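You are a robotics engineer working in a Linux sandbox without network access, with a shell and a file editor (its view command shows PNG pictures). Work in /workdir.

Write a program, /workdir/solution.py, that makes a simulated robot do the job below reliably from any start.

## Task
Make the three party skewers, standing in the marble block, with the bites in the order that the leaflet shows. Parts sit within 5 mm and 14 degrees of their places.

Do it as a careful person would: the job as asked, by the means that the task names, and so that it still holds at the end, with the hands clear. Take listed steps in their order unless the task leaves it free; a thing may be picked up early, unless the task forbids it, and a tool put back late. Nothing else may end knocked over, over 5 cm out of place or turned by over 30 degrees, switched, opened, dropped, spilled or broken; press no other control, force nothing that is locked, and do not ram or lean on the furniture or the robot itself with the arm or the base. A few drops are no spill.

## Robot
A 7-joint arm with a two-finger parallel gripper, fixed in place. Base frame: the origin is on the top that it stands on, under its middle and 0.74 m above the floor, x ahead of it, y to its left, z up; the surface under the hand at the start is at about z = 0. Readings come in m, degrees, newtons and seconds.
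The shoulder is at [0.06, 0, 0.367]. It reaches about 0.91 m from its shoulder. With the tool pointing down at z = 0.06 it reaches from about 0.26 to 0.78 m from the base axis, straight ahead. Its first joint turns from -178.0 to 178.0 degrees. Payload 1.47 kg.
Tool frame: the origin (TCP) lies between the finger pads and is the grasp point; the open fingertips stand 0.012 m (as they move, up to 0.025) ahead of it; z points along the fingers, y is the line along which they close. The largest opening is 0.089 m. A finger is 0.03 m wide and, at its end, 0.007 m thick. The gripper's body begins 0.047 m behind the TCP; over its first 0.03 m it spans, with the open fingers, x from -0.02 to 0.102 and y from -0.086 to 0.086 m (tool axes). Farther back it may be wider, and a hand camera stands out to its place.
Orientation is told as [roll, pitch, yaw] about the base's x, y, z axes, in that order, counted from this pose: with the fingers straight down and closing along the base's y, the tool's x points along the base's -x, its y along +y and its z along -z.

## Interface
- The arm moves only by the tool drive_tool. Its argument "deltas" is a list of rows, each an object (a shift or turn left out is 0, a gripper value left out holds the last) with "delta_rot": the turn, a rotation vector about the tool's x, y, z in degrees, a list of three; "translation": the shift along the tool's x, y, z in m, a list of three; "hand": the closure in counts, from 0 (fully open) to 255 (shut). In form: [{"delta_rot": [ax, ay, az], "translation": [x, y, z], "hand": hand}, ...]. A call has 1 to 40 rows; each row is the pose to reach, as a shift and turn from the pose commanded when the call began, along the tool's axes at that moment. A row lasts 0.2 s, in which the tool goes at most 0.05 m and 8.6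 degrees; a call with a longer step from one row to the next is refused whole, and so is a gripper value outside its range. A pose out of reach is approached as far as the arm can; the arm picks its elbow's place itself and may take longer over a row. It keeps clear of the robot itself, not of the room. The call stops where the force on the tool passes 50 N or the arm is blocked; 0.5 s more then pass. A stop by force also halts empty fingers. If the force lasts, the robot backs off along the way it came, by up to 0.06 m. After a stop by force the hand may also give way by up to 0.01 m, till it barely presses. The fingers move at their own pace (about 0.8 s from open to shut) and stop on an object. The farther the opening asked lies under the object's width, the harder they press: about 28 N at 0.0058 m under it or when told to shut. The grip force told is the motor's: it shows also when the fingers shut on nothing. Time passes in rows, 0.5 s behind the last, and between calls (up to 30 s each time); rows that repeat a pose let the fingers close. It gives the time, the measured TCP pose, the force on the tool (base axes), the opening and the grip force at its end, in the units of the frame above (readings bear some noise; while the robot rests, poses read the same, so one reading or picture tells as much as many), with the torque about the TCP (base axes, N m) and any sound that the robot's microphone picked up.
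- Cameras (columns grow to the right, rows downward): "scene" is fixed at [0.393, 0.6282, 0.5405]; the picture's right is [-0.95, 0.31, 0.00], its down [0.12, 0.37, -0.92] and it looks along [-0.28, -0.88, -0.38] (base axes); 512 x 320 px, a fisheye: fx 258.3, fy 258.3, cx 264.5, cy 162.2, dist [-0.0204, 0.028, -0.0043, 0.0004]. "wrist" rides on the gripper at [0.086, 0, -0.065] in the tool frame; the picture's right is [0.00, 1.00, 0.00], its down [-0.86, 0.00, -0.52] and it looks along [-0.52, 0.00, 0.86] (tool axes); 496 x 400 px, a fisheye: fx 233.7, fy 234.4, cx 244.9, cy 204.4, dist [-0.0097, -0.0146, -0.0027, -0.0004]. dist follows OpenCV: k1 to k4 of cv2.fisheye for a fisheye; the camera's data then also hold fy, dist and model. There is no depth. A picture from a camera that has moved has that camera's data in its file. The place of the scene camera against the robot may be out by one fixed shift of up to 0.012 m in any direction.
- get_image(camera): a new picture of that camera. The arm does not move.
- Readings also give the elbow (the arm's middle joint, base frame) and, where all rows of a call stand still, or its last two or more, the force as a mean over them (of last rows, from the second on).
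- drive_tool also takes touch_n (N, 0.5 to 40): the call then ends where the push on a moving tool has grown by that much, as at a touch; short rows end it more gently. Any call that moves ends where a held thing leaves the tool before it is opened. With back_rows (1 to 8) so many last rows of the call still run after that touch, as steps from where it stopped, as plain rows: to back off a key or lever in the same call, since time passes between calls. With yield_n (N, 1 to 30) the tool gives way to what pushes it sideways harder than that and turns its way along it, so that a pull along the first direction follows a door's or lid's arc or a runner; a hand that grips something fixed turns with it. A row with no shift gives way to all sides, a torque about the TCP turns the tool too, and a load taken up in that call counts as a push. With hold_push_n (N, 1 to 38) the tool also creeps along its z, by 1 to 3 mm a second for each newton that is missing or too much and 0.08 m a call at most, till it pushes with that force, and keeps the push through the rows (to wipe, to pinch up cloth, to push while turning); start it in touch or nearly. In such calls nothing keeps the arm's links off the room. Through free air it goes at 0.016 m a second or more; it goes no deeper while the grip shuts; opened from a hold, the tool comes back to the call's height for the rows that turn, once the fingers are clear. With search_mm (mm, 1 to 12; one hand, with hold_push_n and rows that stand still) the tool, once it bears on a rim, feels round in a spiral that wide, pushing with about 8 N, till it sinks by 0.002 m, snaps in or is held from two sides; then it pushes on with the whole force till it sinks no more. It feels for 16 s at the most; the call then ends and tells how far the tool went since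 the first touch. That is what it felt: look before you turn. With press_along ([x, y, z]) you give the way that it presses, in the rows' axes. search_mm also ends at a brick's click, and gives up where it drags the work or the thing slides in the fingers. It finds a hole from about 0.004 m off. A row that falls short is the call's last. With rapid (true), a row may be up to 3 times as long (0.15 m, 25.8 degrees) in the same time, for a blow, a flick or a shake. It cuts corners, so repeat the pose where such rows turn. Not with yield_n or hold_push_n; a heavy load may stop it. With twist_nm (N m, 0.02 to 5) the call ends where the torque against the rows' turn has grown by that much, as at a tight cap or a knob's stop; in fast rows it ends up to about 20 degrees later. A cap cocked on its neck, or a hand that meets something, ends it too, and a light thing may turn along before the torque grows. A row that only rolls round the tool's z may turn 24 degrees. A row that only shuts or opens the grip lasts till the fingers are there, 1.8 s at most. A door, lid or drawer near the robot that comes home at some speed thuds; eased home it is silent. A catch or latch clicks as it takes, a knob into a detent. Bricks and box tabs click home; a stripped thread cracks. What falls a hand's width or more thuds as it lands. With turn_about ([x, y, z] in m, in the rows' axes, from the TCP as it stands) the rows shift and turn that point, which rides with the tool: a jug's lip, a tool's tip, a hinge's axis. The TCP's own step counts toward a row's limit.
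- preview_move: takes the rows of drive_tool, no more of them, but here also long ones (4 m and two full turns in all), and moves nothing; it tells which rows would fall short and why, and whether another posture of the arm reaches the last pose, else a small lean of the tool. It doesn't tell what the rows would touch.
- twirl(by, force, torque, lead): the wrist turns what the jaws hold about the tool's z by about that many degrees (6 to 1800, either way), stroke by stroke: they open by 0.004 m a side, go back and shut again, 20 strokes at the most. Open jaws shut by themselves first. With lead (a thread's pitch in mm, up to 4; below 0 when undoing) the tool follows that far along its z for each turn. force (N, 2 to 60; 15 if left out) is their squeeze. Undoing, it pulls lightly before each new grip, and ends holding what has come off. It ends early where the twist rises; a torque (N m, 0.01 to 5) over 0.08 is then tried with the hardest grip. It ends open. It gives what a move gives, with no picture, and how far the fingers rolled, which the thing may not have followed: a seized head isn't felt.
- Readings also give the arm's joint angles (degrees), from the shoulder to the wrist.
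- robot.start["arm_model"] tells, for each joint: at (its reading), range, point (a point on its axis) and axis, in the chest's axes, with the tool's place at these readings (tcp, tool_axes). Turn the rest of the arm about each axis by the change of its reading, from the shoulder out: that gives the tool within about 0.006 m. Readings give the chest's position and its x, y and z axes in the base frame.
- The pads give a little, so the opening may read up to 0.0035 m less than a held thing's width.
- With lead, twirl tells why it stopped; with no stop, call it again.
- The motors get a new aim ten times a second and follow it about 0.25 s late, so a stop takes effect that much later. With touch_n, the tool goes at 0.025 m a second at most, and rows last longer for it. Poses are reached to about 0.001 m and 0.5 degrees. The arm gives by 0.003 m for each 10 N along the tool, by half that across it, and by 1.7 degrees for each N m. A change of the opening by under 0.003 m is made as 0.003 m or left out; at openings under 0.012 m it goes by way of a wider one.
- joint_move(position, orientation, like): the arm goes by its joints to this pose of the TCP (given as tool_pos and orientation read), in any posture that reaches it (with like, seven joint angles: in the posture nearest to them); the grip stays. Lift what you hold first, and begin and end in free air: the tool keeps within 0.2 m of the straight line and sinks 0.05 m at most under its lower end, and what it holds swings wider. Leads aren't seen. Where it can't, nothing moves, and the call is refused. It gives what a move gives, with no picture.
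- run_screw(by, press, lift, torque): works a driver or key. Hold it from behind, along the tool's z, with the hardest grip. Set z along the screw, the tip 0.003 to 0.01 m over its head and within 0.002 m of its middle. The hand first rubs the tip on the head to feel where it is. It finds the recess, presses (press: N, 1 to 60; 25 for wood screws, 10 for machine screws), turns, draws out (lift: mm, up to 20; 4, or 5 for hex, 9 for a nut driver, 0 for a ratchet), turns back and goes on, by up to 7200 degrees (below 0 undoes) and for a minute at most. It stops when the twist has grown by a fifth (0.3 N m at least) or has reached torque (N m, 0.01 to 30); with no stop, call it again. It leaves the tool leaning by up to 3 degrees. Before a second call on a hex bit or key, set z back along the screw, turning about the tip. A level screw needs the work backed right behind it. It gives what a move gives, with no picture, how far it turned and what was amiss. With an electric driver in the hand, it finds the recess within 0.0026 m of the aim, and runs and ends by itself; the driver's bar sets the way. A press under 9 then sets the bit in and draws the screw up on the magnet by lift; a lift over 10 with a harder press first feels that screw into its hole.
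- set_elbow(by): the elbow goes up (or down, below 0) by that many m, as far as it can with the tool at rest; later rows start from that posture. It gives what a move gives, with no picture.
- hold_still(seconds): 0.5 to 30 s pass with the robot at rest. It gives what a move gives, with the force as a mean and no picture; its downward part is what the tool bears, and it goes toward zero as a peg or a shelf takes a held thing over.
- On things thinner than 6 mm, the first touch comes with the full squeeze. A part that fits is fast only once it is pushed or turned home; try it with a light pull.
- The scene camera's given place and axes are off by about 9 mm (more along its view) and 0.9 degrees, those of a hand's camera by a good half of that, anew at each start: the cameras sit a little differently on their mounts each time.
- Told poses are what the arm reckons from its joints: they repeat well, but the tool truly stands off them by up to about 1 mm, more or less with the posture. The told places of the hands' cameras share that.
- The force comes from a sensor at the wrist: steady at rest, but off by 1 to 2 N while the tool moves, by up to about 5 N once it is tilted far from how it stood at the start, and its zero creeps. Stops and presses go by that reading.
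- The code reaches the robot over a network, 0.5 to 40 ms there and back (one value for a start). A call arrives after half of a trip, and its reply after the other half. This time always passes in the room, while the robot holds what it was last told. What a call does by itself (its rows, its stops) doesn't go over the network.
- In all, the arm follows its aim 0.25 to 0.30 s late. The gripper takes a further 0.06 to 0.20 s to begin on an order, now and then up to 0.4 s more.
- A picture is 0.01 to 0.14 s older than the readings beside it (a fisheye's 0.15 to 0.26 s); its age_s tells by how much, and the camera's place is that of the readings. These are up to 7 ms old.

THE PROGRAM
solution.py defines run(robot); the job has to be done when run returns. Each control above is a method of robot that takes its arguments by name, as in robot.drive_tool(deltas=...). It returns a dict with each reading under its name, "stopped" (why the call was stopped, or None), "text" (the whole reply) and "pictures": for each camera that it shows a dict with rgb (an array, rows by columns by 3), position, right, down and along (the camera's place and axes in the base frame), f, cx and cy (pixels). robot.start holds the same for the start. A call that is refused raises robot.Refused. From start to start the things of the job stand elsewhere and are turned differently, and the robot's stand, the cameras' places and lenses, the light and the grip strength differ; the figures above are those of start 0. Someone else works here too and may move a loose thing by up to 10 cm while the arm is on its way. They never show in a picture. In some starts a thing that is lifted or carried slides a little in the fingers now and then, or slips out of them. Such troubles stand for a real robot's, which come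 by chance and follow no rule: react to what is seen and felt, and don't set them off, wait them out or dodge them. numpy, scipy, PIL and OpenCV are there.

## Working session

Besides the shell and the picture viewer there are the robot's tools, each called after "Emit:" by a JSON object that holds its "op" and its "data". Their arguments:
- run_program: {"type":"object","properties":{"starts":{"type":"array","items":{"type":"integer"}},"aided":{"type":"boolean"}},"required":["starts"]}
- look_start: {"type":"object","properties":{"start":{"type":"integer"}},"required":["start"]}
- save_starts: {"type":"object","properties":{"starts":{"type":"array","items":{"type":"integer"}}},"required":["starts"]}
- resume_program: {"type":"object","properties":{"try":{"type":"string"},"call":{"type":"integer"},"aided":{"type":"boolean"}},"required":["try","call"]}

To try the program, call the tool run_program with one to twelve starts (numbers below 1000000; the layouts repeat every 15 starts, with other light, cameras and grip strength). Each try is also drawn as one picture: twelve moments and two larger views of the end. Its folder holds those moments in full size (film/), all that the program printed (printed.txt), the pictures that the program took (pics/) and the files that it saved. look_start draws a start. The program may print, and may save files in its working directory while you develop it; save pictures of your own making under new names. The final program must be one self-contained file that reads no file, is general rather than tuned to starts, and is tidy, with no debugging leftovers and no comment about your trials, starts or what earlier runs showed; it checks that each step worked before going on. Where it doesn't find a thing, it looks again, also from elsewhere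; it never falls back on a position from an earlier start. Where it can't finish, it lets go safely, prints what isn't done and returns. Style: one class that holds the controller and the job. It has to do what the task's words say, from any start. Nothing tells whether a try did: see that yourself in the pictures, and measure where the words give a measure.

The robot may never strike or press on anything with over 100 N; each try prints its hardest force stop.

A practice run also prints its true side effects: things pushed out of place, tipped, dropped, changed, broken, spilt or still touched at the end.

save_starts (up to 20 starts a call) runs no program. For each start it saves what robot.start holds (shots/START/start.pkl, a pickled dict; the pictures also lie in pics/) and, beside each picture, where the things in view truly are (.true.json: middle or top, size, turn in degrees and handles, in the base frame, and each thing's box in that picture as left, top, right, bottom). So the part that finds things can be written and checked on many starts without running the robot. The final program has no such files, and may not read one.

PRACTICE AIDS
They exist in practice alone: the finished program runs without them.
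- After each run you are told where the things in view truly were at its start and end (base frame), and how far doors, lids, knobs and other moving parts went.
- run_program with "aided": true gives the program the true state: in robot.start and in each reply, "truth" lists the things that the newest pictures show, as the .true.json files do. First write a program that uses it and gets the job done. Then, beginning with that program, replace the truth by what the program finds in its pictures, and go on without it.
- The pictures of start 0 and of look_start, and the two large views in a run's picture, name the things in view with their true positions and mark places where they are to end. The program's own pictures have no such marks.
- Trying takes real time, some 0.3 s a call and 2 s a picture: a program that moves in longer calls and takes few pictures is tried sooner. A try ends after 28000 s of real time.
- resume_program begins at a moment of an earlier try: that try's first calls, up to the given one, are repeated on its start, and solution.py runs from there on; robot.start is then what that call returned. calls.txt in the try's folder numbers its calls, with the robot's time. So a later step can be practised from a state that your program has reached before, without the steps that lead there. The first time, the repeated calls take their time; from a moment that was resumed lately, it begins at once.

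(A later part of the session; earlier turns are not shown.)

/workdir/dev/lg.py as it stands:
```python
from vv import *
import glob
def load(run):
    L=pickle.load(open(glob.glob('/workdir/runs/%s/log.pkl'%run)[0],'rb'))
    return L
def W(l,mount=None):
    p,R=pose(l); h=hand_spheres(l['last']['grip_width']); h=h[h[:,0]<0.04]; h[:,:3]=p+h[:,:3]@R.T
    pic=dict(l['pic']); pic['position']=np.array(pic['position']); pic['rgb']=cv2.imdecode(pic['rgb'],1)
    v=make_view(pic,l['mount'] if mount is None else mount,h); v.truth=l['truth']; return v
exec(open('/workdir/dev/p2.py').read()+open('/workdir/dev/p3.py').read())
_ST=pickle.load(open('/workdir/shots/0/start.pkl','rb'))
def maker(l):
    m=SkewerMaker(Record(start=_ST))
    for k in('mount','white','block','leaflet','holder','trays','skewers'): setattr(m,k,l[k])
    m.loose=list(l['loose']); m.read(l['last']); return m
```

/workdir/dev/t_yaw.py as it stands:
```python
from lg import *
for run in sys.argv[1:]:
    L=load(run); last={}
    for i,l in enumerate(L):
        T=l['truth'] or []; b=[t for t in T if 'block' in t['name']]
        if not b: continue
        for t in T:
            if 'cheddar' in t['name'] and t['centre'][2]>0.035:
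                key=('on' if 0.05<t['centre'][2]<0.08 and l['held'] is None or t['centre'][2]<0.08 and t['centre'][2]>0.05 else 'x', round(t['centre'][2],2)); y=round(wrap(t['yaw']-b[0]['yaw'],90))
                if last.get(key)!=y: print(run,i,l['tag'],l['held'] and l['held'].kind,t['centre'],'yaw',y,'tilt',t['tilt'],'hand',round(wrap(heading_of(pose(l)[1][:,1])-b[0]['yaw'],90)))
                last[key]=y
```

```bash
cd /workdir/dev; sed -n 300,580p p3.py; cat tail.py; cat tail_w.py
```

```text
    def find_block_again(self):
        """Find the block from above after it has been moved, and measure it from two sides."""
        self.keep_out = [box(self.block.centre, BLOCK_HALF + [0.1, 0.1, PICK_TIP], self.block.frame)]
        self.drive(self.aim * FLAT + UP * max(self.aim[2], 0.31 if self.held and self.held.kind == "pick" else 0.23))
        view = self.look_at(self.block.centre, 0.36, ALL_SIDES, (20, 10), self.aim[2])
        block = view and match_block(view, self.block, self.veins, 0.13, 46)
        if not block or block.likeness < 0.2:
            raise Setback("the block is not in sight")
        self.set_block(block)
        self.keep_out = []
        views = [self.look_at_block(side, 0.25, (0, 10, 20)) for side in (90, -90)]
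        self.set_block(fit([view] + [view for view in views if view], self.block, on_table(0.003, 1.5)))

    def shows_block(self, view):
        """Whether enough of the block's top is in a picture to tell its place."""
        top = patch(self.block.centre + UP * BLOCK_TOP, self.block.frame, BLOCK_HALF[:2], 0.005)
        return sample(view.free, project(view, top)).mean() > 0.2

    def block_stays(self, view):
        """Whether a picture shows the block where it is thought to be, judged across the line of sight."""
        sight = self.block.centre + UP * BLOCK_TOP - view.eye
        shift = match_block(view, self.block, self.veins, 0.04, 0).centre - self.block.centre
        return length(np.cross(shift, sight)) < 0.0033 * length(sight)

    def sees_in_place(self, kind, slot):
        """Look at a skewer from the side, and tell whether the next thing for it is on its seat."""
        for sides in ([90, -90, 60, -60, 120, -120], [60, -60, 45, -45], [120, -120, 135, -135], ALL_SIDES):
            headings = self.block_heading() + np.array(sides)
            self.skewers[slot].append(kind)
            try:
                view = self.look_at(self.hole(slot) + UP * 0.07, 0.22, headings, (-15, -5, 5))
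            finally:
                self.skewers[slot].pop()
            if view and not self.block_stays(view):
                self.find_block_again()
            elif view:
                thing = Record(kind=kind, centre=self.seat(kind, slot), frame=self.block.frame)
                thing = fit([view], thing, on_table(0.003, 20 if kind == "cheddar" else 0, 0.003))
                if thing.support > (0.31 if kind == "pick" else 0.42):
                    return True
        return False

    # Handling

    def forget(self, thing):
        self.loose = [other for other in self.loose if other is not thing]

    def confirm(self, thing, views, reach):
        """Measure a thing anew; if the newest picture does not show it, it has to be searched for."""
        found = fit(views, thing, leeway_of(thing, reach))
        least = 0.31 if thing.kind != "pick" else 0.2 if upright(thing) else 0.1
        if fit(views[-1:], found, on_table(0.0015)).support < least:
            self.forget(thing)
            self.last_contact = thing.centre
            raise Setback(f"the {thing.kind} is not where it was")
        thing.centre, thing.frame = found.centre, found.frame if upright(thing) else leaning(found.frame[:, 2])

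    def remoteness(self, thing):
        """Near things are taken first, those found out of reach last, and after some setbacks any."""
        out_of_reach = any(length(thing.centre - place) < 0.03 for place in self.ruled_out)
        chance = 0.1 * max(self.attempt - 2, 0) * self.random.random()
        return length(thing.centre - self.block.centre) + out_of_reach + chance

    def push_clear(self, bite, slot, views):
        """Slide a bite from between the skewers to where it can be taken, and tell whether there is such a place."""
        plans = [self.plan_push(bite, side) for side in (1, -1)]
        plans = [plan for plan in plans if plan and self.plan_grasp(plan.goal, slot)]
        if not plans:
            return False
        plan = min(plans, key=lambda plan: plan.cost)
        self.loose.append(bite)
        self.ready_fingers(0)
        self.travel(plan.joints)
        self.confirm(bite, views + [self.look()], 0.003)
        if self.drive(plan.start, step=0.005, touch_n=3):
            self.drive(plan.start + plan.stroke, step=0.003, touch_n=3)
            bite.centre = plan.goal.centre + self.aim - plan.start - plan.stroke
            self.drive(plan.start, step=0.006)
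        self.drive(plan.start + plan.rise)
        return True

    def take(self, kind, slot):
        self.search(kind)
        thing = min((thing for thing in self.loose if thing.kind == kind), key=self.remoteness, default=None)
        if thing is None:
            raise Setback(f"no {kind} is in sight")
        views = self.inspect(thing)
        if views is None or thing.kind != kind:
            self.last_contact = thing.centre
            raise Setback(f"the {kind} is not where it was")
        plan = self.plan_grasp(thing, slot)
        if plan is None:
            self.forget(thing)
            self.last_contact = thing.centre
            if kind != "pick" and self.push_clear(thing, slot, views):
                raise Setback(f"the {kind} lay too close to the skewers")
            self.ruled_out.append(thing.centre)
            raise Setback(f"the {kind} cannot be reached")
        self.ready_fingers(plan.opening)
        self.travel(plan.joints)
        views.append(self.look())
        facing = heading_of(thing.frame[:, 1])
        self.confirm(thing, views, 0.004)
        axes = turn(UP, heading_of(thing.frame[:, 1]) - facing) @ plan.axes
        goal = thing.centre - axes @ plan.grip
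        if not upright(thing):
            self.drive(goal + plan.rise, axes)
        if not self.drive(goal, axes, step=0.006, touch_n=4):
            if length(self.tcp - goal) > 0.003:
                self.drive(goal + plan.rise)
                raise Setback(f"the fingers touched something on the way to the {kind}")
            self.drive(self.aim + UP * 0.001)
        try:
            self.confirm(thing, views + [self.look()], 0.002)
            self.set_opening(plan.squeeze)
            self.forget(thing)
            tilt = plan.tilt if plan.tilt is None or upright(thing) else seating(thing, axes)[0]
            self.held = altered(thing, squeeze=plan.squeeze, tilt=tilt, taken_with=axes,
                                grip=self.axes.T @ (thing.centre - self.tcp) * [1, 0, 1],
                                in_hand=axes.T @ thing.frame if tilt is None else attitude(0, tilt).T)
            self.feel_grip()
        except Setback:
            self.set_opening(plan.opening)
            self.drive(goal + plan.rise)
            raise
        self.drive(self.aim + (UP * 0.055 if kind == "pick" and upright(thing) else plan.rise), step=0.012)

    def set_down(self):
        """Put the held thing down where it can be taken afresh, and let go."""
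        held, plan = self.held, self.plan_set_down()
        if plan is None:
            raise Setback(f"there is no room to put the {held.kind} down")
        self.travel(plan.joints)
        self.drive(plan.centre - plan.axes @ held.grip - UP * 0.003 * (held.kind == "pick"), step=0.005, touch_n=2)
        self.release()
        self.set_opening(self.opening + 0.014)
        self.drive(self.aim + UP * (0.1 if held.kind == "pick" else 0.06))
        if held.kind == "pick":
            self.keep_out = [box(plan.centre * FLAT, [0.01, 0.01, PICK_TIP])]

    def check_load(self, view, far):
        """How far the held thing has slid up in the fingers: a little either way, or by about `far` if that shows."""
        held = self.held
        centre, frame = self.tcp + self.axes @ held.grip, self.axes @ held.in_hand
        leeway = np.c_[[0.01 * UP, 0.001 * self.axes[:, 1]], np.zeros((2, 3))]
        near, off = (fit([view], altered(held, centre=centre + UP * shift, frame=frame), leeway, pull=0.025)
                     for shift in (0, far))
        least = 0.22 if held.kind == "pick" else 0.3
        found = off if off.support > max(near.support, least) + 0.06 else near
        return found.centre[2] - centre[2] if found.support > least else 0.0

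    def hover(self, slot):
        """Bring the held thing over its slot, make sure of the block's place, and return the plan and a picture."""
        held = self.held
        for just_measured in (False, True, True):
            plan = held.tilt is not None and self.plan_place(held.kind, slot, held.grip, held.tilt)
            if not plan or not np.isfinite(plan.cost):
                raise Setback(f"the {held.kind} has to be taken another way")
            self.travel(plan.joints)
            view = self.look()
            if self.block_stays(view) if self.shows_block(view) else just_measured:
                return plan, view
            self.find_block_again()
        raise Setback("the block is not where it should be")

    def feel_way_in(self, over, entry, low, spacing, pace):
        """Go down at spots round `over` till one lets the load pass the height `entry`, and tell how far it went in."""
        ways = np.array([np.cross(self.aim_axes[:, 1], UP), self.aim_axes[:, 1]]) * spacing
        for probe in PROBES:
            spot = over + probe @ ways
            self.drive(spot + UP * (entry + 0.008), touch_n=6)
            self.drive(spot + UP * low, step=pace, touch_n=3)
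            depth = entry - (self.tcp - over)[2]
            if depth > 0.013:
                return depth
            self.drive(spot + UP * (entry + 0.008))
        raise Setback(f"the {self.held.kind} does not go in")

    def place(self, slot):
        """Stand the held pick in its hole or thread the held bite, and let go."""
        held, kind = self.held, self.held.kind
        plan, view = self.hover(slot)
        slid = min(self.check_load(view, -0.018 if kind == "pick" else 0), 0.002)
        held.grip = held.grip + plan.axes.T @ UP * slid
        over, half = self.hole(slot) - plan.axes @ held.grip, SIZES[kind][1] / 2
        if kind == "pick":
            hole = fit([view], Record(kind="hole", centre=self.hole(slot), frame=np.eye(3)), on_table(0.004), pull=0.02)
            over += (hole.centre - self.hole(slot)) / 2 * (hole.support > 0.45)
            depth = self.feel_way_in(over, BLOCK_TOP + half, plan.low + min(slid, 0) - 0.005, 0.002, 0.002)
        else:
            depth = self.feel_way_in(over, PICK_TIP + half, plan.low, 0.0026, 0.005)
        view = self.look()
        pushed_back = kind != "pick" and self.check_load(view, 0.018) > max(depth - 0.013, 0.008)
        if pushed_back or self.shows_block(view) and not self.block_stays(view):
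            raise Setback(f"the {kind} is not seen to be in")
        self.release()
        self.set_opening(0.024 if kind == "pick" else SIZES[kind][0] + 0.012)
        self.rise()

    def rise(self):
        """Go straight up till the fingers and their load are over the picks' tips, if they are near the block."""
        spheres = self.load_spheres()
        lack = PICK_TIP + 0.012 - (self.tcp[2] + spheres[:, :3] @ self.axes[2] - spheres[:, 3]).min()
        if self.held and self.held.kind == "pick":
            lack -= PICK_TIP - BLOCK_TOP - 0.012
        if lack > 0 and self.block and length((self.tcp - self.block.centre) * FLAT) < 0.13:
            self.drive(self.aim + UP * lack)

    def ready_fingers(self, width):
        """Set the empty fingers' opening where no skewer can be between or beside them."""
        self.rise()
        self.set_opening(width)

    # The job

    def tried(self, action, *arguments):
        """Whether an action went through without a setback; a picture that makes no sense counts as one."""
        try:
            action(*arguments)
        except (Setback, self.robot.Refused, ValueError, cv2.error) as setback:
            print(f"Setback: {setback}")
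            return False
        return True

    def advance(self, kind, slot):
        """Bring one thing to its place from whatever state the last attempt has left."""
        self.rise()
        if self.held:
            self.set_down()
        if self.let_go_at is None or length((self.let_go_at - self.hole(slot)) * FLAT) > 0.03:
            if self.attempt % 4 == 3:
                self.find_block_again()
                self.take_stock()
            self.take(kind, slot)
            self.place(slot)
        seated = self.sees_in_place(kind, slot)
        self.let_go_at = None
        if not seated:
            raise Setback(f"the {kind} is not on its seat")
        self.skewers[slot].append(kind)
        self.last_contact, self.keep_out = None, []

    def empty_hand(self):
        """Be rid of a load that has no place to go; if it cannot be set down properly, lower it till it touches."""
        self.rise()
        if self.held and not self.tried(self.set_down) and self.held:
            self.drive(self.aim * FLAT + UP * FINGERTIP, step=0.005, touch_n=2)
            self.release()
            self.set_opening(self.opening + 0.014)
            self.drive(self.aim * FLAT + UP * 0.25)

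    def withdraw(self):
        """Take the hand well clear of the skewers."""
        sides = self.block_heading() + np.r_[fan(90, 20), fan(-90, 20)]
        if self.look_at(self.block.centre + UP * 0.08, 0.33, sides, (-10, 0, 10), PICK_TIP + 0.11) is None:
            self.drive(self.aim * FLAT + UP * SURVEY_HEIGHT)

    def persist(self, attempts, action, *arguments):
        for self.attempt in range(attempts):
            if self.tried(action, *arguments):
                return True
        return False

    def work(self):
        if not self.persist(4, self.survey):
            print("Not done: the things for the job were not found.")
            return
        orders = [("pick", *order) for order in self.recipe]
        for layer, slot in product(range(5), range(3)):
            if len(self.skewers[slot]) == layer and not self.persist(ATTEMPTS, self.advance, orders[slot][layer], slot):
                self.persist(3, self.empty_hand)
        self.persist(3, self.withdraw)
        for slot, order in enumerate(orders):
            missing = order[len(self.skewers[slot]):]
            state = f"not done, it lacks {', '.join(missing)}" if missing else ", ".join(order[1:])
            print(f"Skewer {slot + 1}: {state}")


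def run(robot):
    SkewerMaker(robot).work()


import pickle, time, builtins, sys, traceback
OUT=open('out.txt','w')
def note(*a): builtins.print(*a, file=OUT, flush=True)
def print(*a): builtins.print(*a); note('>>', *a)
np.set_printoptions(precision=4, suppress=True, linewidth=200)
NAMES={'cheddar cube':'cheddar','salami chunk':'salami','cucumber chunk':'cucumber','pierced tomato':'tomato','mozzarella pearl':'mozzarella','queen olive':'olive','party pick':'pick','marble block':'block'}
mm=lambda v: np.round(np.array(v)*1000,1)
_fit=fit
def fit(views, thing, leeway, pull=0.01):
    f=_fit(views, thing, leeway, pull); who=sys._getframe(1).f_code.co_name
    if views and who in ('confirm','check_load','place','block_stays','sees_in_place','note_picks','find_block_again','take_stock','inspect_pick'):
        T=[t for t in getattr(views[-1],'truth',None) or [] if NAMES.get(t['name'])==thing.kind]
        t=min(T,key=lambda t:length(t['centre']-f.centre),default=None)
        note('    fit',who,thing.kind,len(views),'sup %.2f'%f.support,'shift',mm(f.centre-thing.centre),*(['err',mm(f.centre-t['centre']+UP*0.016*(thing.kind=='block')),t['tilt']] if t else []))
    return f
_solve=solve_mount
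def solve_mount(*a):
    r=_solve(*a); note('  mount',mm(r[0][:3]),np.degrees(r[0][3:]).round(2),r[2].round(2)); return r
class Spy:
    def __init__(self, robot): self._r=robot; self.truth=None; self.calls=0
    def __getattr__(self, name):
        f=getattr(self._r,name)
        if name in('start','Refused'): return f
        def call(**k):
            try: r=f(**k)
            except self._r.Refused as e:
                note('   !! REFUSED',name,e,k if name=='joint_move' else ''); raise
            self.calls+=1
            if name=='get_image': self.truth=r.get('truth'); self.pic=r['pictures']['wrist']
            elif 'tool_pos' in r:
                self.last={a:b for a,b in r.items() if a not in('pictures','truth')}
                heard=[l for l in r['text'].split('\n') if 'heard' in l]
                if heard or r.get('stopped'): note('   !!',self.calls,r['clock'],(r.get('stopped') or '')[:52],r['orientation'],r['wrist_torque'],heard,r['tool_pos'],r['ft_force'],r['grip_width'],r['gripper_force'])
            return r
        return call
class Logged(SkewerMaker):
    def look(self):
        v=SkewerMaker.look(self); v.truth=self.robot.truth; f=sys._getframe(1)
        while f.f_code.co_name in('look_at','look_round','look_at_block') or f.f_code.co_name.startswith('<'): f=f.f_back
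        pic=dict(self.robot.pic); pic['rgb']=cv2.imencode('.png',pic['rgb'])[1]
        cp=lambda r: r and Record(**vars(r))
        self.log.append(dict(tag=f.f_code.co_name,pic=pic,truth=v.truth,last=self.robot.last,mount=self.mount,white=self.white,veins=self.veins if f.f_code.co_name=='read_leaflet' else None,block=cp(self.block),held=cp(self.held),leaflet=cp(self.leaflet),holder=cp(self.holder),trays=self.trays,loose=[cp(t) for t in self.loose],skewers=[list(s) for s in self.skewers],call=self.robot.calls))
        note('  look',len(self.log)-1,f.f_code.co_name,'call',self.robot.calls,'t',self.robot.last['clock'],'J',self.joints.round())
        return v
    def plan_grasp(self, thing, *a):
        p=SkewerMaker.plan_grasp(self, thing, *a); note('  plan',thing.kind,thing.centre,p and (p.tilt,'lean %.0f'%np.degrees(np.arcsin(p.axes[2,0])),mm(p.grip),round(float(p.cost),1))); return p
    def err(self,b,truth):
        T=[t for t in truth or [] if NAMES.get(t['name'])==b.kind]; t=min(T,key=lambda t:length(t['centre']-b.centre),default=None)
        return (b.kind,b.centre,'like %.2f sup %.2f lean %.0f'%(b.likeness,b.support,np.degrees(np.arccos(min(1,b.frame[2,2])))),'err',t and mm(b.centre-t['centre']),t and t['tilt'])
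    def note_bites(self, view, *a):
        n=len(self.loose); d=SkewerMaker.note_bites(self, view, *a)
        for b in self.loose[n:]: note('    new',*self.err(b,view.truth))
        for b in d[:3]: note('    doubt',*self.err(b,view.truth))
        return d
    def stray_pick(self, views, *a):
        p=SkewerMaker.stray_pick(self, views, *a); note('    stray',len(views),*self.err(p,views[-1].truth)); return p
    def inspect(self, thing):
        v=SkewerMaker.inspect(self, thing); note('   inspected',v and len(v),*self.err(thing,self.robot.truth),*(['shade %.2f'%bore_shade(v,thing,thing.frame[None,:,2])[0]] if v and thing.kind!='pick' else [])); return v
    def set_opening(self,w):
        SkewerMaker.set_opening(self,w)
        if sys._getframe(1).f_code.co_name=='take' and self.grip_force>0.5 or w in SQUEEZES.values(): note('   grip',w,self.opening,self.grip_force)
    def set_down(self):
        note('  SET DOWN'); SkewerMaker.set_down(self)
    def advance(self, kind, slot):
        note('STEP',kind,slot,self.attempt); return SkewerMaker.advance(self, kind, slot)
def run(robot):
    m=Logged(Spy(robot)); m.log=[]
    try: m.work()
    except Exception: note(traceback.format_exc()); raise
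    finally: pickle.dump(m.log, open('log.pkl','wb')); note('END',m.robot.last['clock'],'cpu',time.process_time())
_pl=Logged.place
def place(self,slot):
    note('  hole',self.hole(slot),'block',self.block.centre,round(self.block_heading(),2),'grip',mm(self.held.grip)); return _pl(self,slot)
Logged.place=place

_fw=Logged.feel_way_in
def feel_way_in(self,over,*a):
    if self.held.kind=='pick' and BIAS:
        b=compass(self.random.uniform(0,360))*BIAS; note('   BIAS',mm(np.array([np.cross(self.axes[:,1],UP),self.axes[:,1]])@b)); over=over+b
    n=self.robot.calls; r=None
    try: r=_fw(self,over,*a); return r
    finally: note('   feel',self.held and self.held.kind,'depth',r and mm(r),'probes',(self.robot.calls-n+1)//3)
Logged.feel_way_in=feel_way_in
BIAS=0

_hover=Logged.hover
DROPS={}
def hover(self,slot):
    r=_hover(self,slot)
    if not DROPS:
        DROPS['rnd']=rnd=np.random.default_rng(int(self.robot.start['pictures']['wrist']['rgb'].astype(int).sum())); DROPS['at']=set(rnd.choice(12,4,replace=False).tolist())
    rnd=DROPS['rnd']; n=(len(self.skewers[slot])-1)*3+slot
    if self.held.kind!='pick' and n in DROPS['at']:
        DROPS['at'].remove(n); off=compass(rnd.uniform(0,360))*rnd.uniform(0.004,0.03)
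        self.drive(self.aim+off); note('  PUT drop',self.held.kind,slot,mm(off@self.block.frame))
        sq=self.held.squeeze; SkewerMaker.set_opening(self,self.opening+0.008); SkewerMaker.set_opening(self,sq); self.look()
    return r
Logged.hover=hover
_pp=Logged.plan_push
def plan_push(self,bite,side):
    p=_pp(self,bite,side); note('  PUSH',bite.kind,mm((bite.centre-self.block.centre)@self.block.frame),p and (mm(p.stroke@self.block.frame),'rise',mm(p.rise@self.block.frame),round(p.cost))); return p
Logged.plan_push=plan_push
_pg=Logged.plan_grasp
def plan_grasp(self,t,*a):
    if t.centre[2]>0.035 and t.kind!='pick' and sys._getframe(1).f_code.co_name=='take': note('  ONBLOCK',t.kind,mm((t.centre-self.block.centre)@self.block.frame))
    return _pg(self,t,*a)
Logged.plan_grasp=plan_grasp
```

```bash
cd /workdir/dev; cp final_044.py ../solution.py; sed -n 505,660p ../runs/049_start36/out.txt | cut -c1-220; cat t_s.py
```

```text
  look 183 take call 798 t 1256.7 J [ 94.  25.  -5. 146. -60.  32. 161.]
    fit confirm salami 3 sup 0.77 shift [-0.  -0.1  0. ] err [ 0.  -1.1  0. ] 0
    fit confirm salami 1 sup 0.74 shift [ 0.  -0.1  0. ] err [ 0.1 -1.2  0. ] 0
   grip 0.0267 0.0284 3.4
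  hole [0.5255 0.2715 0.    ] block [0.4557 0.2794 0.    ] -6.48 grip [-7.4  0.  22.4]
  look 184 hover call 804 t 1265.5 J [ 38.  43.  -2.  75. -14.  88. 152.]
  PUT drop salami 2 [  4.3 -25.9   0. ]
>> Setback: the salami is not in the fingers
STEP salami 2 1
  look 185 sees_in_place call 812 t 1274.4 J [ 20.  15.   1. 126.  24.  34.  99.]
    fit sees_in_place salami 1 sup 0.09 shift [-2.5 -1.1 -1. ] err [67.  -8.7 19. ] 0
  look 186 sees_in_place call 815 t 1276.8 J [ 18.  24.   1. 111.  20.  48.  72.]
    fit sees_in_place salami 1 sup 0.11 shift [0.1 2.  1.5] err [69.5 -5.5 21.5] 0
  look 187 sees_in_place call 818 t 1280.1 J [ 28.  10.  -1. 136.  19.  22. 136.]
    fit sees_in_place salami 1 sup 0.29 shift [-3.5 -3.6 -3.3] err [ 66.  -11.1  16.7] 0
  look 188 sees_in_place call 821 t 1282.1 J [ 28.  10.  -1. 136.  19.  22. 136.]
    fit sees_in_place salami 1 sup 0.30 shift [-3.3 -3.7 -3.4] err [ 66.1 -11.2  16.6] 0
>> Setback: the salami is not on its seat
STEP salami 2 2
  look 189 sightings call 828 t 1289.4 J [ 37.  28.  -2. 113. -27.  45. 116.]
  look 190 sightings call 832 t 1296.2 J [ 33.  16.   1. 130. -18.  36. 109.]
  look 191 sightings call 836 t 1303.5 J [ 52.  27.  -4. 118. -32.  25.  76.]
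    doubt cheddar [0.6834 0.4336 0.0155] like 0.22 sup 0.43 lean 90 err [157.4 159.6 -42.5] 2
  look 192 sightings call 840 t 1310.7 J [ 25.  45.  -3.  87. -22.  38.  69.]
  look 193 sightings call 843 t 1316.6 J [ 24.   5.  -2. 145. -29.  41. 135.]
    doubt tomato [0.1853 0.084  0.014 ] like 0.55 sup 0.61 lean 90 err [-454.7 -250.    -2. ] 0
  look 194 sightings call 846 t 1323.5 J [ 38.  54.  -2.  72. -16.  39.  48.]
  look 195 sightings call 849 t 1330.8 J [ 10.  33.  -4. 109. -25.  24.  59.]
  look 196 sightings call 852 t 1338.5 J [ 25.  67.  16.  64.  38.  14. -68.]
  look 197 sightings call 856 t 1345.4 J [  42.   -4.    6.  158.   29.   51. -156.]
    doubt salami [0.1264 0.376  0.033 ] like 0.34 sup 0.57 lean 90 err [-57.6 292.   19. ] 90
  look 198 inspect_bite call 860 t 1352.4 J [  64.    6.    4.  149.   50.   33. -127.]
   inspected None salami [0.1264 0.376  0.033 ] like 0.34 sup 0.57 lean 90 err [-57.6 292.   19. ] 90
  look 199 sightings call 863 t 1356.8 J [  69.   16.   -1.  130.   27.   45. -133.]
  look 200 sightings call 866 t 1365.9 J [ 18.  67. -13.  68. -10.   2.  28.]
  look 201 sightings call 870 t 1372.5 J [ 46. -22.   1. 164.  -4.  52. -10.]
    doubt salami [0.1852 0.0852 0.015 ] like 0.53 sup 0.66 lean 90 err [1.2 1.2 1. ] 90
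  look 202 inspect_bite call 873 t 1380.4 J [   8.   -0.   -6.  163.   23.   50. -168.]
  look 203 inspect_bite call 877 t 1387.9 J [ 32.  -1.  21. 157.  -9.  48. -10.]
  look 204 inspect_bite call 880 t 1390.6 J [ -9. -12.  -0. 170.  23.  44.  20.]
  look 205 inspect_bite call 883 t 1393.2 J [  8.   1.  16. 163.   8.  40.   6.]
   inspected 4 salami [0.1845 0.0839 0.0136] like 0.59 sup 0.68 lean 90 err [ 0.5 -0.1 -0.4] 90 shade 1.21
  look 206 inspect_bite call 886 t 1399.0 J [  -4.    0.    6.  163.   23.   50. -168.]
  look 207 inspect_bite call 890 t 1406.3 J [ 21.  -1.  32. 157.  -9.  48. -10.]
  look 208 inspect_bite call 893 t 1409.0 J [-10. -13.  -0. 170.  23.  44.  21.]
  look 209 inspect_bite call 896 t 1411.9 J [ 26.   2.  10. 163.  -3.  40.  -1.]
   inspected 4 salami [0.1842 0.0837 0.0135] like 0.58 sup 0.64 lean 88 err [ 0.2 -0.3 -0.5] 90 shade 1.20
  plan salami [0.1842 0.0837 0.0135] (50, 'lean -38', array([ 7. ,  0. , 16.4]), 22.8)
  look 210 take call 900 t 1417.5 J [-10.   5.  -2. 170.  47.  41.   5.]
    fit confirm salami 5 sup 0.65 shift [0.2 0.2 0.4] err [ 0.4 -0.1 -0.1] 90
    fit confirm salami 1 sup 0.72 shift [-0.   0.2  0. ] err [ 0.4  0.1 -0.1] 90
>> Setback: the fingers touched something on the way to the salami
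STEP salami 2 3
  look 211 find_block_again call 907 t 1429.4 J [ 32.   0.   6. 134. -23.  32.  56.]
  look 212 find_block_again call 910 t 1434.2 J [ 35.  22.   1. 114.  -1.  44. -12.]
  look 213 find_block_again call 914 t 1439.7 J [ 32.  11.  -0. 130.   0.  39. 128.]
    fit find_block_again block 3 sup 0.47 shift [-0.5  0.1  0. ] err [ 0.2 -0.6  0. ] 0
  look 214 take_stock call 918 t 1444.9 J [ 70.  -8.   3. 143. -17.  60. 142.]
  look 215 take_stock call 921 t 1452.0 J [ 16.  49.   5.  65.  17.  61. -79.]
  look 216 look_at_holder call 924 t 1455.6 J [ 68.  20.   1. 112.   0.  58.   3.]
    fit take_stock holder 3 sup 0.76 shift [0.2 0.9 0. ]
    fit note_picks pick 1 sup 0.12 shift [1.6 4.2 0. ] err [-242.1  109.4   -4. ] 0
    fit note_picks pick 1 sup 0.09 shift [0.1 1.9 0. ] err [-183.6  108.7   -4. ] 0
    fit note_picks pick 1 sup 0.09 shift [-2.7  1.2  0. ] err [-126.5  109.5   -4. ] 0
    new cucumber [0.2068 0.224  0.012 ] like 0.68 sup 0.71 lean 0 err [ 0.8 -1.   0. ] 0
    doubt salami [0.1852 0.0836 0.015 ] like 0.51 sup 0.64 lean 90 err [ 1.2 -0.4  1. ] 90
    doubt salami [0.1394 0.3776 0.033 ] like 0.26 sup 0.48 lean 90 err [-44.6 293.6  19. ] 90
    doubt salami [0.1384 0.378  0.033 ] like 0.24 sup 0.47 lean 90 err [-45.6 294.   19. ] 90
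    new mozzarella [0.771  0.3266 0.015 ] like 0.66 sup 0.68 lean 0 err [-1.  -0.4  0. ] 0
    new olive [0.7055 0.3303 0.0145] like 0.82 sup 0.84 lean 0 err [-0.5  0.3 -0.5] 0
    new tomato [0.6395 0.3338 0.0155] like 0.85 sup 0.86 lean 0 err [-0.5 -0.2 -0.5] 0
    doubt cucumber [0.5676 0.0305 0.0165] like 0.23 sup 0.58 lean 90 err [ 181.6 -257.5  -39.5] 0
  look 217 sightings call 928 t 1468.6 J [ 30.  10.  -1. 129. -22.  25.  49.]
    new tomato [0.7669 0.2367 0.0155] like 0.84 sup 0.86 lean 0 err [-0.1 -0.3 -0.5] 0
    new olive [0.6354 0.2436 0.0145] like 0.81 sup 0.84 lean 0 err [ 0.4 -0.4 -0.5] 0
  look 218 sightings call 931 t 1479.8 J [ 26.  -2.   5. 146.  -1.  16.   2.]
    doubt tomato [0.2805 0.386  0.0295] like 0.33 sup 0.61 lean 0 err [-359.5   52.    13.5] 0
  look 219 sightings call 934 t 1489.6 J [ 25.  33.  -2.  93. -22.  44.  68.]
  look 220 sightings call 937 t 1495.2 J [ 54.  13.  -1. 123. -28.  35.  76.]
    doubt cheddar [0.2367 0.444  0.0115] like 0.23 sup 0.44 lean 90 err [-219.3  164.   -62.5] 0
    doubt cheddar [0.2043 0.4433 0.0115] like 0.21 sup 0.43 lean 90 err [-251.7  163.3  -62.5] 0
  look 221 sightings call 940 t 1504.8 J [ 25.  58.   2.  51.  11.  55. -39.]
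    doubt salami [0.6306 0.4373 0.019 ] like 0.24 sup 0.53 lean 90 err [174.6 158.3 -37. ] 0
  look 222 inspect_bite call 943 t 1510.5 J [ 30.  46.   6.  93.  19.  19. -43.]
  look 223 inspect_bite call 948 t 1516.6 J [ 38.  72.  -0.  33.   2.  70. -19.]
  look 224 inspect_bite call 952 t 1522.7 J [  41.   47.   -4.   98.  -15.   10. -152.]
  look 225 inspect_bite call 955 t 1529.8 J [ 29.  50.   5.  90.  30.  23. 114.]
  look 226 inspect_bite call 959 t 1534.1 J [38. 72. -1. 32. -3. 73. 57.]
   inspected None salami [0.6306 0.4373 0.019 ] like 0.24 sup 0.53 lean 90 err [174.6 158.3 -37. ] 0
  look 227 sightings call 962 t 1540.0 J [  -2.  -15.   -1.  152.   27.   47. -112.]
    doubt salami [0.1845 0.0842 0.015 ] like 0.58 sup 0.74 lean 90 err [0.5 0.2 1. ] 90
  look 228 inspect_bite call 965 t 1547.4 J [   5.   -0.   -3.  163.   23.   50. -168.]
  look 229 inspect_bite call 969 t 1554.5 J [ 29.  -1.  24. 157. -10.  48. -10.]
  look 230 inspect_bite call 972 t 1557.2 J [ -8. -12.  -1. 170.  23.  44.  20.]
  look 231 inspect_bite call 975 t 1560.2 J [ 28.   2.   9. 162.  -3.  41.  -1.]
   inspected 4 salami [0.1843 0.0836 0.0137] like 0.61 sup 0.65 lean 90 err [ 0.3 -0.4 -0.3] 90 shade 1.48
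  look 232 inspect_bite call 978 t 1565.8 J [   8.   -0.   -6.  163.   23.   50. -168.]
  look 233 inspect_bite call 982 t 1572.6 J [ 32.  -1.  22. 157.  -9.  48. -10.]
  look 234 inspect_bite call 985 t 1575.3 J [ -9. -12.   0. 170.  23.  44.  20.]
  look 235 inspect_bite call 988 t 1578.0 J [ 22.   2.   9. 162.   2.  40.   2.]
   inspected 4 salami [0.1844 0.0838 0.0134] like 0.59 sup 0.67 lean 90 err [ 0.4 -0.2 -0.6] 90 shade 1.27
  plan salami [0.1844 0.0838 0.0134] (52, 'lean -38', array([ 7. ,  0. , 16.5]), 25.4)
  look 236 take call 992 t 1583.4 J [-13.   5.  -0. 170.  47.  41.   5.]
    fit confirm salami 5 sup 0.68 shift [-0.2  0.1  0.5] err [ 0.2 -0.  -0.1] 90
    fit confirm salami 1 sup 0.74 shift [-0.3  0.5  0. ] err [-0.1  0.4 -0.1] 90
>> Setback: the fingers touched something on the way to the salami
STEP salami 2 4
  look 237 inspect_bite call 998 t 1593.5 J [  -7.    0.    9.  163.   23.   50. -168.]
  look 238 inspect_bite call 1002 t 1601.0 J [ 18.  -1.  36. 157.  -9.  48. -10.]
  look 239 inspect_bite call 1005 t 1603.6 J [-12. -12.   3. 170.  24.  45.  20.]
  look 240 inspect_bite call 1008 t 1606.3 J [ 22.   2.   9. 162.   2.  40.   2.]
   inspected 4 salami [0.1843 0.0838 0.0134] like 0.61 sup 0.68 lean 90 err [ 0.3 -0.2 -0.6] 90 shade 1.35
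  plan salami [0.1843 0.0838 0.0134] (52, 'lean -38', array([ 7. ,  0. , 16.5]), 25.1)
  look 241 take call 1012 t 1611.8 J [-12.   5.  -0. 170.  47.  41.   5.]
    fit confirm salami 5 sup 0.68 shift [-0.1  0.2  0.4] err [ 0.2  0.1 -0.1] 90
    fit confirm salami 1 sup 0.72 shift [-0.   0.1  0. ] err [ 0.2  0.2 -0.1] 90
>> Setback: the fingers touched something on the way to the salami
STEP salami 2 5
  look 242 inspect_bite call 1018 t 1621.9 J [  -7.   -0.    9.  163.   23.   50. -168.]
  look 243 inspect_bite call 1022 t 1629.0 J [ 18.  -1.  35. 157.  -9.  48. -10.]
  look 244 inspect_bite call 1025 t 1631.7 J [-12. -12.   3. 170.  24.  45.  20.]
  look 245 inspect_bite call 1028 t 1634.5 J [ 20.   2.  10. 162.   2.  41.   2.]
   inspected 4 salami [0.1842 0.0836 0.0135] like 0.61 sup 0.68 lean 90 err [ 0.2 -0.4 -0.5] 90 shade 1.72
  plan salami [0.1842 0.0836 0.0135] (52, 'lean -38', array([ 7. ,  0. , 16.4]), 29.8)
  look 246 take call 1032 t 1640.1 J [-12.   5.   0. 171.  47.  41.   6.]
    fit confirm salami 5 sup 0.69 shift [0.2 0.3 0.4] err [ 0.4 -0.  -0.1] 90
    fit confirm salami 1 sup 0.73 shift [-0.   0.1  0. ] err [ 0.4  0.1 -0.1] 90
>> Setback: the fingers touched something on the way to the salami
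STEP salami 2 6
  look 247 inspect_bite call 1038 t 1650.2 J [  22.  -25.   -2.  167.    8.   62. -165.]
  look 248 inspect_bite call 1042 t 1657.3 J [ 47.  -1.   5. 157.  -9.  48.  -9.]
  look 249 inspect_bite call 1045 t 1659.8 J [ 32.   1.  -8. 164.  10.  40.   6.]
   inspected 3 salami [0.1842 0.0838 0.0139] like 0.66 sup 0.66 lean 91 err [ 0.2 -0.2 -0.1] 90 shade 0.35
  plan salami [0.1842 0.0838 0.0139] (51, 'lean -38', array([ 7. ,  0. , 15.9]), 32.5)
  look 250 take call 1049 t 1665.5 J [-13.   5.   1. 171.  48.  41.   6.]
    fit confirm salami 4 sup 0.68 shift [ 0.2  0.3 -0.1] err [ 0.4  0.2 -0.1] 90
    fit confirm salami 1 sup 0.72 shift [-0.   0.1  0. ] err [ 0.3  0.3 -0.1] 90
>> Setback: the fingers touched something on the way to the salami
STEP salami 2 7
  look 251 find_block_again call 1056 t 1677.9 J [  28.   18.    4.  103.   10.   76. -152.]
  look 252 find_block_again call 1059 t 1681.6 J [  28.   12.   -0.  129.   32.   38. -101.]
  look 253 find_block_again call 1063 t 1688.8 J [ 40.  16.  -3. 122. -11.  47. 121.]
    fit find_block_again block 3 sup 0.48 shift [ 0.6 -0.2  0. ] err [-0.3 -0.7  0. ] 0
  look 254 take_stock call 1067 t 1692.6 J [ 77. -14.  -3. 151. -26.  52. 122.]
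  look 255 take_stock call 1070 t 1697.3 J [ 32.  57.  -3.  49. -18.  74.  95.]
  look 256 look_at_holder call 1074 t 1703.7 J [ 78.  15.   1. 119.  -8.  53. -33.]
    fit take_stock holder 3 sup 0.73 shift [-0.7  0.8  0. ]
    fit note_picks pick 1 sup 0.11 shift [0.2 2.  0. ] err [-244.2  107.4   -4. ] 0
    fit note_picks pick 1 sup 0.09 shift [-0.3  2.   0. ] err [-184.8  108.8   -4. ] 0
    fit note_picks pick 1 sup 0.12 shift [-0.6  3.8  0. ] err [-125.2  112.2   -4. ] 0
    new cucumber [0.2072 0.2246 0.012 ] like 0.71 sup 0.73 lean 0 err [ 1.2 -0.4  0. ] 0
    doubt salami [0.1854 0.0839 0.015 ] like 0.50 sup 0.65 lean 90 err [ 1.4 -0.1  1. ] 90
    doubt cucumber [0.0556 0.537  0.0165] like 0.27 sup 0.57 lean 90 err [-150.4  312.     4.5] 0
    doubt cheddar [0.1316 0.1463 0.0155] like 0.21 sup 0.41 lean 90 err [-324.4 -133.7  -58.5] 0
    new tomato [0.767  0.2365 0.0155] like 0.84 sup 0.86 lean 0 err [-0.  -0.5 -0.5] 0
    new olive [0.6351 0.2431 0.0145] like 0.81 sup 0.83 lean 0 err [ 0.1 -0.9 -0.5] 0
from lg import *
L=load(sys.argv[1]); ims=[]
for i in eval(sys.argv[2]):
    v=W(L[i]); im=np.uint8(v.rgb[:,:,::-1]).copy(); ims.append(label(im,'%d %s'%(i,L[i]['tag'])))
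    print(i,L[i]['tag'],[(t['name'][:8],np.round(t['centre'],4).tolist(),t.get('tilt')) for t in v.truth if (len(sys.argv)>4 and any(n in t['name'] for n in sys.argv[4].split(',')))])
show(ims,int(sys.argv[3]))
```

```bash
cd /workdir/runs/049_start36; ls; sed -n 898,908p calls.txt | cut -c1-400; sed -n 660,800p out.txt | grep -v "doubt\|look \|fit \|new " | cut -c1-220
```

```text
calls.txt
film
film.png
log.pkl
out.txt
pics
printed.txt
solution.py
898 1416.5 s joint_move
899 1417.5 s hold_still
900 1417.5 s get_image
901 1418.6 s drive_tool
902 1421.2 s drive_tool
903 1423.4 s drive_tool
904 1425.7 s drive_tool
905 1428.4 s joint_move
906 1429.4 s hold_still
907 1429.4 s get_image
908 1433.2 s joint_move
   inspected None salami [0.6321 0.147  0.019 ] like 0.22 sup 0.48 lean 90 err [ 176.1 -132.   -37. ] 0
   inspected None salami [0.5903 0.2813 0.015 ] like 0.23 sup 0.50 lean 90 err [134.3   2.3 -41. ] 0
   inspected None salami [0.5966 0.4058 0.019 ] like 0.22 sup 0.49 lean 90 err [140.6 126.8 -37. ] 0
   inspected 4 salami [0.1844 0.0839 0.0136] like 0.59 sup 0.65 lean 89 err [ 0.4 -0.1 -0.4] 90 shade 0.90
   inspected 4 salami [0.1843 0.0838 0.0136] like 0.56 sup 0.69 lean 89 err [ 0.3 -0.2 -0.4] 90 shade 2.21
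  plan salami [0.1843 0.0838 0.0136] (51, 'lean -38', array([ 7. ,  0. , 16.3]), 25.0)
>> Setback: the fingers touched something on the way to the salami
STEP salami 2 8
   inspected 4 salami [0.1845 0.0838 0.0139] like 0.56 sup 0.64 lean 90 err [ 0.5 -0.2 -0.1] 90 shade 1.37
  plan salami [0.1845 0.0838 0.0139] (52, 'lean -38', array([ 7. ,  0. , 15.9]), 29.1)
>> Setback: the fingers touched something on the way to the salami
STEP salami 2 9
   inspected 4 salami [0.1841 0.084  0.0141] like 0.60 sup 0.64 lean 86 err [ 0.1 -0.   0.1] 90 shade 1.71
  plan salami [0.1841 0.084  0.0141] (56, 'lean -38', array([ 7. ,  0. , 15.6]), 30.0)
>> Setback: the fingers touched something on the way to the salami
STEP salami 2 10
   inspected 3 salami [0.1839 0.0833 0.0137] like 0.66 sup 0.66 lean 92 err [-0.1 -0.7 -0.3] 90 shade 0.43
  plan salami [0.1839 0.0833 0.0137] (50, 'lean -38', array([ 7. ,  0. , 16.1]), 33.3)
>> Setback: the fingers touched something on the way to the salami
STEP salami 2 11
   inspected 4 salami [0.1843 0.0839 0.0138] like 0.40 sup 0.67 lean 90 err [ 0.3 -0.1 -0.2] 90 shade 1.49
   inspected 3 salami [0.1837 0.0836 0.014 ] like 0.64 sup 0.66 lean 90 err [-0.3 -0.4 -0. ] 90 shade 0.68
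  plan salami [0.1837 0.0836 0.014 ] (None, 'lean -38', array([ 7. ,  0. , 15.8]), 46.2)
   grip 0.0132 0.0159 7.6
  hole [0.5254 0.2718 0.    ] block [0.4556 0.2795 0.    ] -6.35 grip [ 7.1 -0.  15.7]
>> Setback: the salami has to be taken another way
  SET DOWN
STEP tomato 0 0
   inspected 1 tomato [0.6395 0.3335 0.0155] like 0.80 sup 0.84 lean 0 err [-0.5 -0.5 -0.5] 0 shade 0.97
  plan tomato [0.6395 0.3335 0.0155] (30, 'lean 30', array([-7. ,  0. , 18.4]), 2.0)
   grip 0.0229 0.0256 5.6
  hole [0.3859 0.2873 0.    ] block [0.4556 0.2795 0.    ] -6.35 grip [-6.5  0.  18.3]
   !! 1287 2072.2 stopped in row 16: the force on the tool changed by  [-0.1, 29.9, 98.6] [-0.01, 0.07, -0.03] [] [0.385, 0.29, 0.1169] [0.5, 0.0, 0.0] 0.0256 6.2
   feel tomato depth 61.6 probes 1
```

```bash
cd /workdir/dev; cat lg.py; python t_yaw.py 049_start37 | tail -30
```

```text
from vv import *
import glob
def load(run):
    L=pickle.load(open(glob.glob('/workdir/runs/%s/log.pkl'%run)[0],'rb'))
    return L
def W(l,mount=None):
    p,R=pose(l); h=hand_spheres(l['last']['grip_width']); h=h[h[:,0]<0.04]; h[:,:3]=p+h[:,:3]@R.T
    pic=dict(l['pic']); pic['position']=np.array(pic['position']); pic['rgb']=cv2.imdecode(pic['rgb'],1)
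    v=make_view(pic,l['mount'] if mount is None else mount,h); v.truth=l['truth']; return v
exec(open('/workdir/dev/p2.py').read()+open('/workdir/dev/p3.py').read())
_ST=pickle.load(open('/workdir/shots/0/start.pkl','rb'))
def maker(l):
    m=SkewerMaker(Record(start=_ST))
    for k in('mount','white','block','leaflet','holder','trays','skewers'): setattr(m,k,l[k])
    m.loose=list(l['loose']); m.read(l['last']); return m
049_start37 45 hover cheddar [0.472, -0.1, 0.182] yaw 0 tilt 0 hand 0
049_start37 46 place cheddar [0.472, -0.102, 0.059] yaw 0 tilt 0 hand 0
049_start37 56 hover cheddar [0.421, -0.053, 0.182] yaw -1 tilt 0 hand -1
049_start37 57 place cheddar [0.421, -0.053, 0.076] yaw -1 tilt 0 hand -1
049_start37 58 sees_in_place None [0.422, -0.054, 0.074] yaw -1 tilt 0 hand 0
049_start37 63 sees_in_place None [0.474, -0.101, 0.058] yaw -6 tilt 1 hand -31
049_start37 110 place salami [0.473, -0.1, 0.058] yaw -16 tilt 2 hand 29
```

```bash
cd /workdir/dev; cat t_yaw.py; grep -n "look 10[5-9] \|look 11[0-3] " ../runs/049_start37/out.txt | head; sed -n 262,312p ../runs/049_start37/out.txt | cut -c1-220
```

```text
from lg import *
for run in sys.argv[1:]:
    L=load(run); last={}
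    for i,l in enumerate(L):
        T=l['truth'] or []; b=[t for t in T if 'block' in t['name']]
        if not b: continue
        for t in T:
            if 'cheddar' in t['name'] and t['centre'][2]>0.035:
                key=('on' if 0.05<t['centre'][2]<0.08 and l['held'] is None or t['centre'][2]<0.08 and t['centre'][2]>0.05 else 'x', round(t['centre'][2],2)); y=round(wrap(t['yaw']-b[0]['yaw'],90))
                if last.get(key)!=y: print(run,i,l['tag'],l['held'] and l['held'].kind,t['centre'],'yaw',y,'tilt',t['tilt'],'hand',round(wrap(heading_of(pose(l)[1][:,1])-b[0]['yaw'],90)))
                last[key]=y
289:  look 105 inspect_bite call 469 t 691.7 J [ 31.   2. -10. 162.  47.  34.  28.]
290:  look 106 inspect_bite call 472 t 694.9 J [ 50.  14.   1. 144. -11.  47.  -9.]
293:  look 107 take call 476 t 700.2 J [ 21.  10.   1. 154.  38.  41.  20.]
296:  look 108 take call 480 t 705.5 J [ 21.  21.   7. 154.  54.  30.  11.]
301:  look 109 hover call 486 t 715.4 J [ -40.   24.    1.  121.   50.   75. -148.]
304:  look 110 place call 490 t 722.2 J [ -41.   39.    2.  117.   52.   67. -156.]
305:  look 111 sees_in_place call 496 t 731.2 J [ -7.  22.  -1. 111.  -7.  60. -20.]
308:  look 112 inspect_bite call 500 t 736.0 J [ -27.   36.    4.  105.   35.   42. -110.]
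311:  look 113 take call 504 t 744.4 J [  5.  35. -13. 117. -59.  19. 109.]
  look 94 inspect_bite call 419 t 615.7 J [-14.  18.  -1. 129.  17.  44.  38.]
  look 95 inspect_bite call 424 t 621.5 J [  8.  20.  -1. 128. -30.  48. -38.]
   inspected 5 salami [ 0.4651 -0.0523  0.0453] like 0.44 sup 0.61 lean 90 err [ 0.1  0.7 -0.7] 90 shade 1.34
  ONBLOCK salami [30.8 30.  45.3]
  plan salami [ 0.4651 -0.0523  0.0453] (None, 'lean -30', array([-7. ,  0. , 24.4]), 56.0)
  look 96 take call 429 t 630.8 J [  6.  32.  -1. 110. -18.  64. -24.]
    fit confirm salami 6 sup 0.60 shift [ 0.1 -0.1 -0. ] err [ 0.2  0.5 -0.8] 90
    fit confirm salami 1 sup 0.65 shift [-0.3 -0.3  0. ] err [-0.1  0.3 -0.8] 90
  look 97 take call 433 t 636.1 J [  4.  36.  -2. 115. -20.  56. -22.]
    fit confirm salami 7 sup 0.61 shift [-0.1  0.2  0.2] err [ 0.1  0.8 -0.6] 90
    fit confirm salami 1 sup 0.68 shift [-1.1 -0.8  0. ] err [-1.  -0.  -0.6] 90
   grip 0.0132 0.016 5.6
  hole [ 0.473  -0.1012  0.    ] block [ 0.4221 -0.0529  0.    ] -43.53 grip [-6.5 -0.  24.2]
>> Setback: the salami has to be taken another way
STEP salami 2 4
  SET DOWN
  look 98 sightings call 445 t 655.0 J [  30.  -10.   -1.  162.   26.   42. -142.]
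    doubt salami [0.2457 0.1718 0.019 ] like 0.59 sup 0.68 lean 90 err [-0.3  0.8  1. ] 90
    doubt cheddar [0.2789 0.2688 0.0295] like 0.23 sup 0.55 lean 90 err [-142.1  321.8  -44.5] 0
  look 99 inspect_bite call 448 t 660.8 J [  29.   -1.   -4.  158.   31.   42. -152.]
    doubt cheddar [0.3285 0.0494 0.014 ] like 0.24 sup 0.41 lean 0 err [-92.5 102.4 -60. ] 0
  look 100 inspect_bite call 452 t 668.0 J [ 65.   4.  -1. 160. -41.  35. -27.]
  look 101 inspect_bite call 455 t 671.6 J [ 27.   5.  -5. 157.  38.  38.  24.]
  look 102 inspect_bite call 458 t 674.3 J [ 37.  15.   4. 142.   0.  48.   3.]
   inspected 4 salami [0.2462 0.1716 0.0174] like 0.69 sup 0.70 lean 87 err [ 0.2  0.6 -0.6] 90 shade 1.80
  look 103 inspect_bite call 461 t 679.6 J [  24.   -8.   -1.  168.   49.   34. -141.]
  look 104 inspect_bite call 465 t 686.9 J [ 62.   3.   2. 160. -42.  35. -26.]
  look 105 inspect_bite call 469 t 691.7 J [ 31.   2. -10. 162.  47.  34.  28.]
  look 106 inspect_bite call 472 t 694.9 J [ 50.  14.   1. 144. -11.  47.  -9.]
   inspected 4 salami [0.2462 0.1715 0.0172] like 0.70 sup 0.72 lean 89 err [ 0.2  0.5 -0.8] 90 shade 1.85
  plan salami [0.2462 0.1715 0.0172] (59, 'lean -30', array([ 7. ,  0. , 16.4]), 12.8)
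  look 107 take call 476 t 700.2 J [ 21.  10.   1. 154.  38.  41.  20.]
    fit confirm salami 5 sup 0.71 shift [-0.   0.2  0.1] err [ 0.2  0.7 -0.7] 90
    fit confirm salami 1 sup 0.73 shift [-0.   0.2  0. ] err [ 0.2  0.9 -0.7] 90
  look 108 take call 480 t 705.5 J [ 21.  21.   7. 154.  54.  30.  11.]
    fit confirm salami 6 sup 0.71 shift [-0.1  0.1  0.6] err [ 0.1  0.8 -0.1] 90
    fit confirm salami 1 sup 0.73 shift [-0.4  0.3  0. ] err [-0.3  1.1 -0.1] 90
   grip 0.0267 0.0275 2.1
  hole [ 0.473  -0.1012  0.    ] block [ 0.4221 -0.0529  0.    ] -43.53 grip [ 7.3 -0.  16.4]
  look 109 hover call 486 t 715.4 J [ -40.   24.    1.  121.   50.   75. -148.]
   !! 488 721.2 stopped in row 19: the force on the tool changed by  [-0.1, 55.8, -103.5] [-0.13, 0.03, 0.15] [] [0.4691, -0.1184, 0.0853] [0.9, 0.3, 0.9] 0.0275 2.5
   feel salami depth 74.6 probes 1
  look 110 place call 490 t 722.2 J [ -41.   39.    2.  117.   52.   67. -156.]
  look 111 sees_in_place call 496 t 731.2 J [ -7.  22.  -1. 111.  -7.  60. -20.]
    fit sees_in_place salami 1 sup 0.61 shift [ 0.2  0.2 -2.2] err [-0.8  0.  -2.2] 179
STEP tomato 0 0
  look 112 inspect_bite call 500 t 736.0 J [ -27.   36.    4.  105.   35.   42. -110.]
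   inspected 1 tomato [ 0.6258 -0.1361  0.0155] like 0.83 sup 0.86 lean 0 err [-0.2 -0.1 -0.5] 0 shade 0.96
  plan tomato [ 0.6258 -0.1361  0.0155] (30, 'lean 30', array([-7. ,  0. , 18.4]), 2.9)
  look 113 take call 504 t 744.4 J [  5.  35. -13. 117. -59.  19. 109.]
    fit confirm tomato 2 sup 0.84 shift [-0.   0.5  0. ] err [-0.2  0.4 -0.5] 0
```

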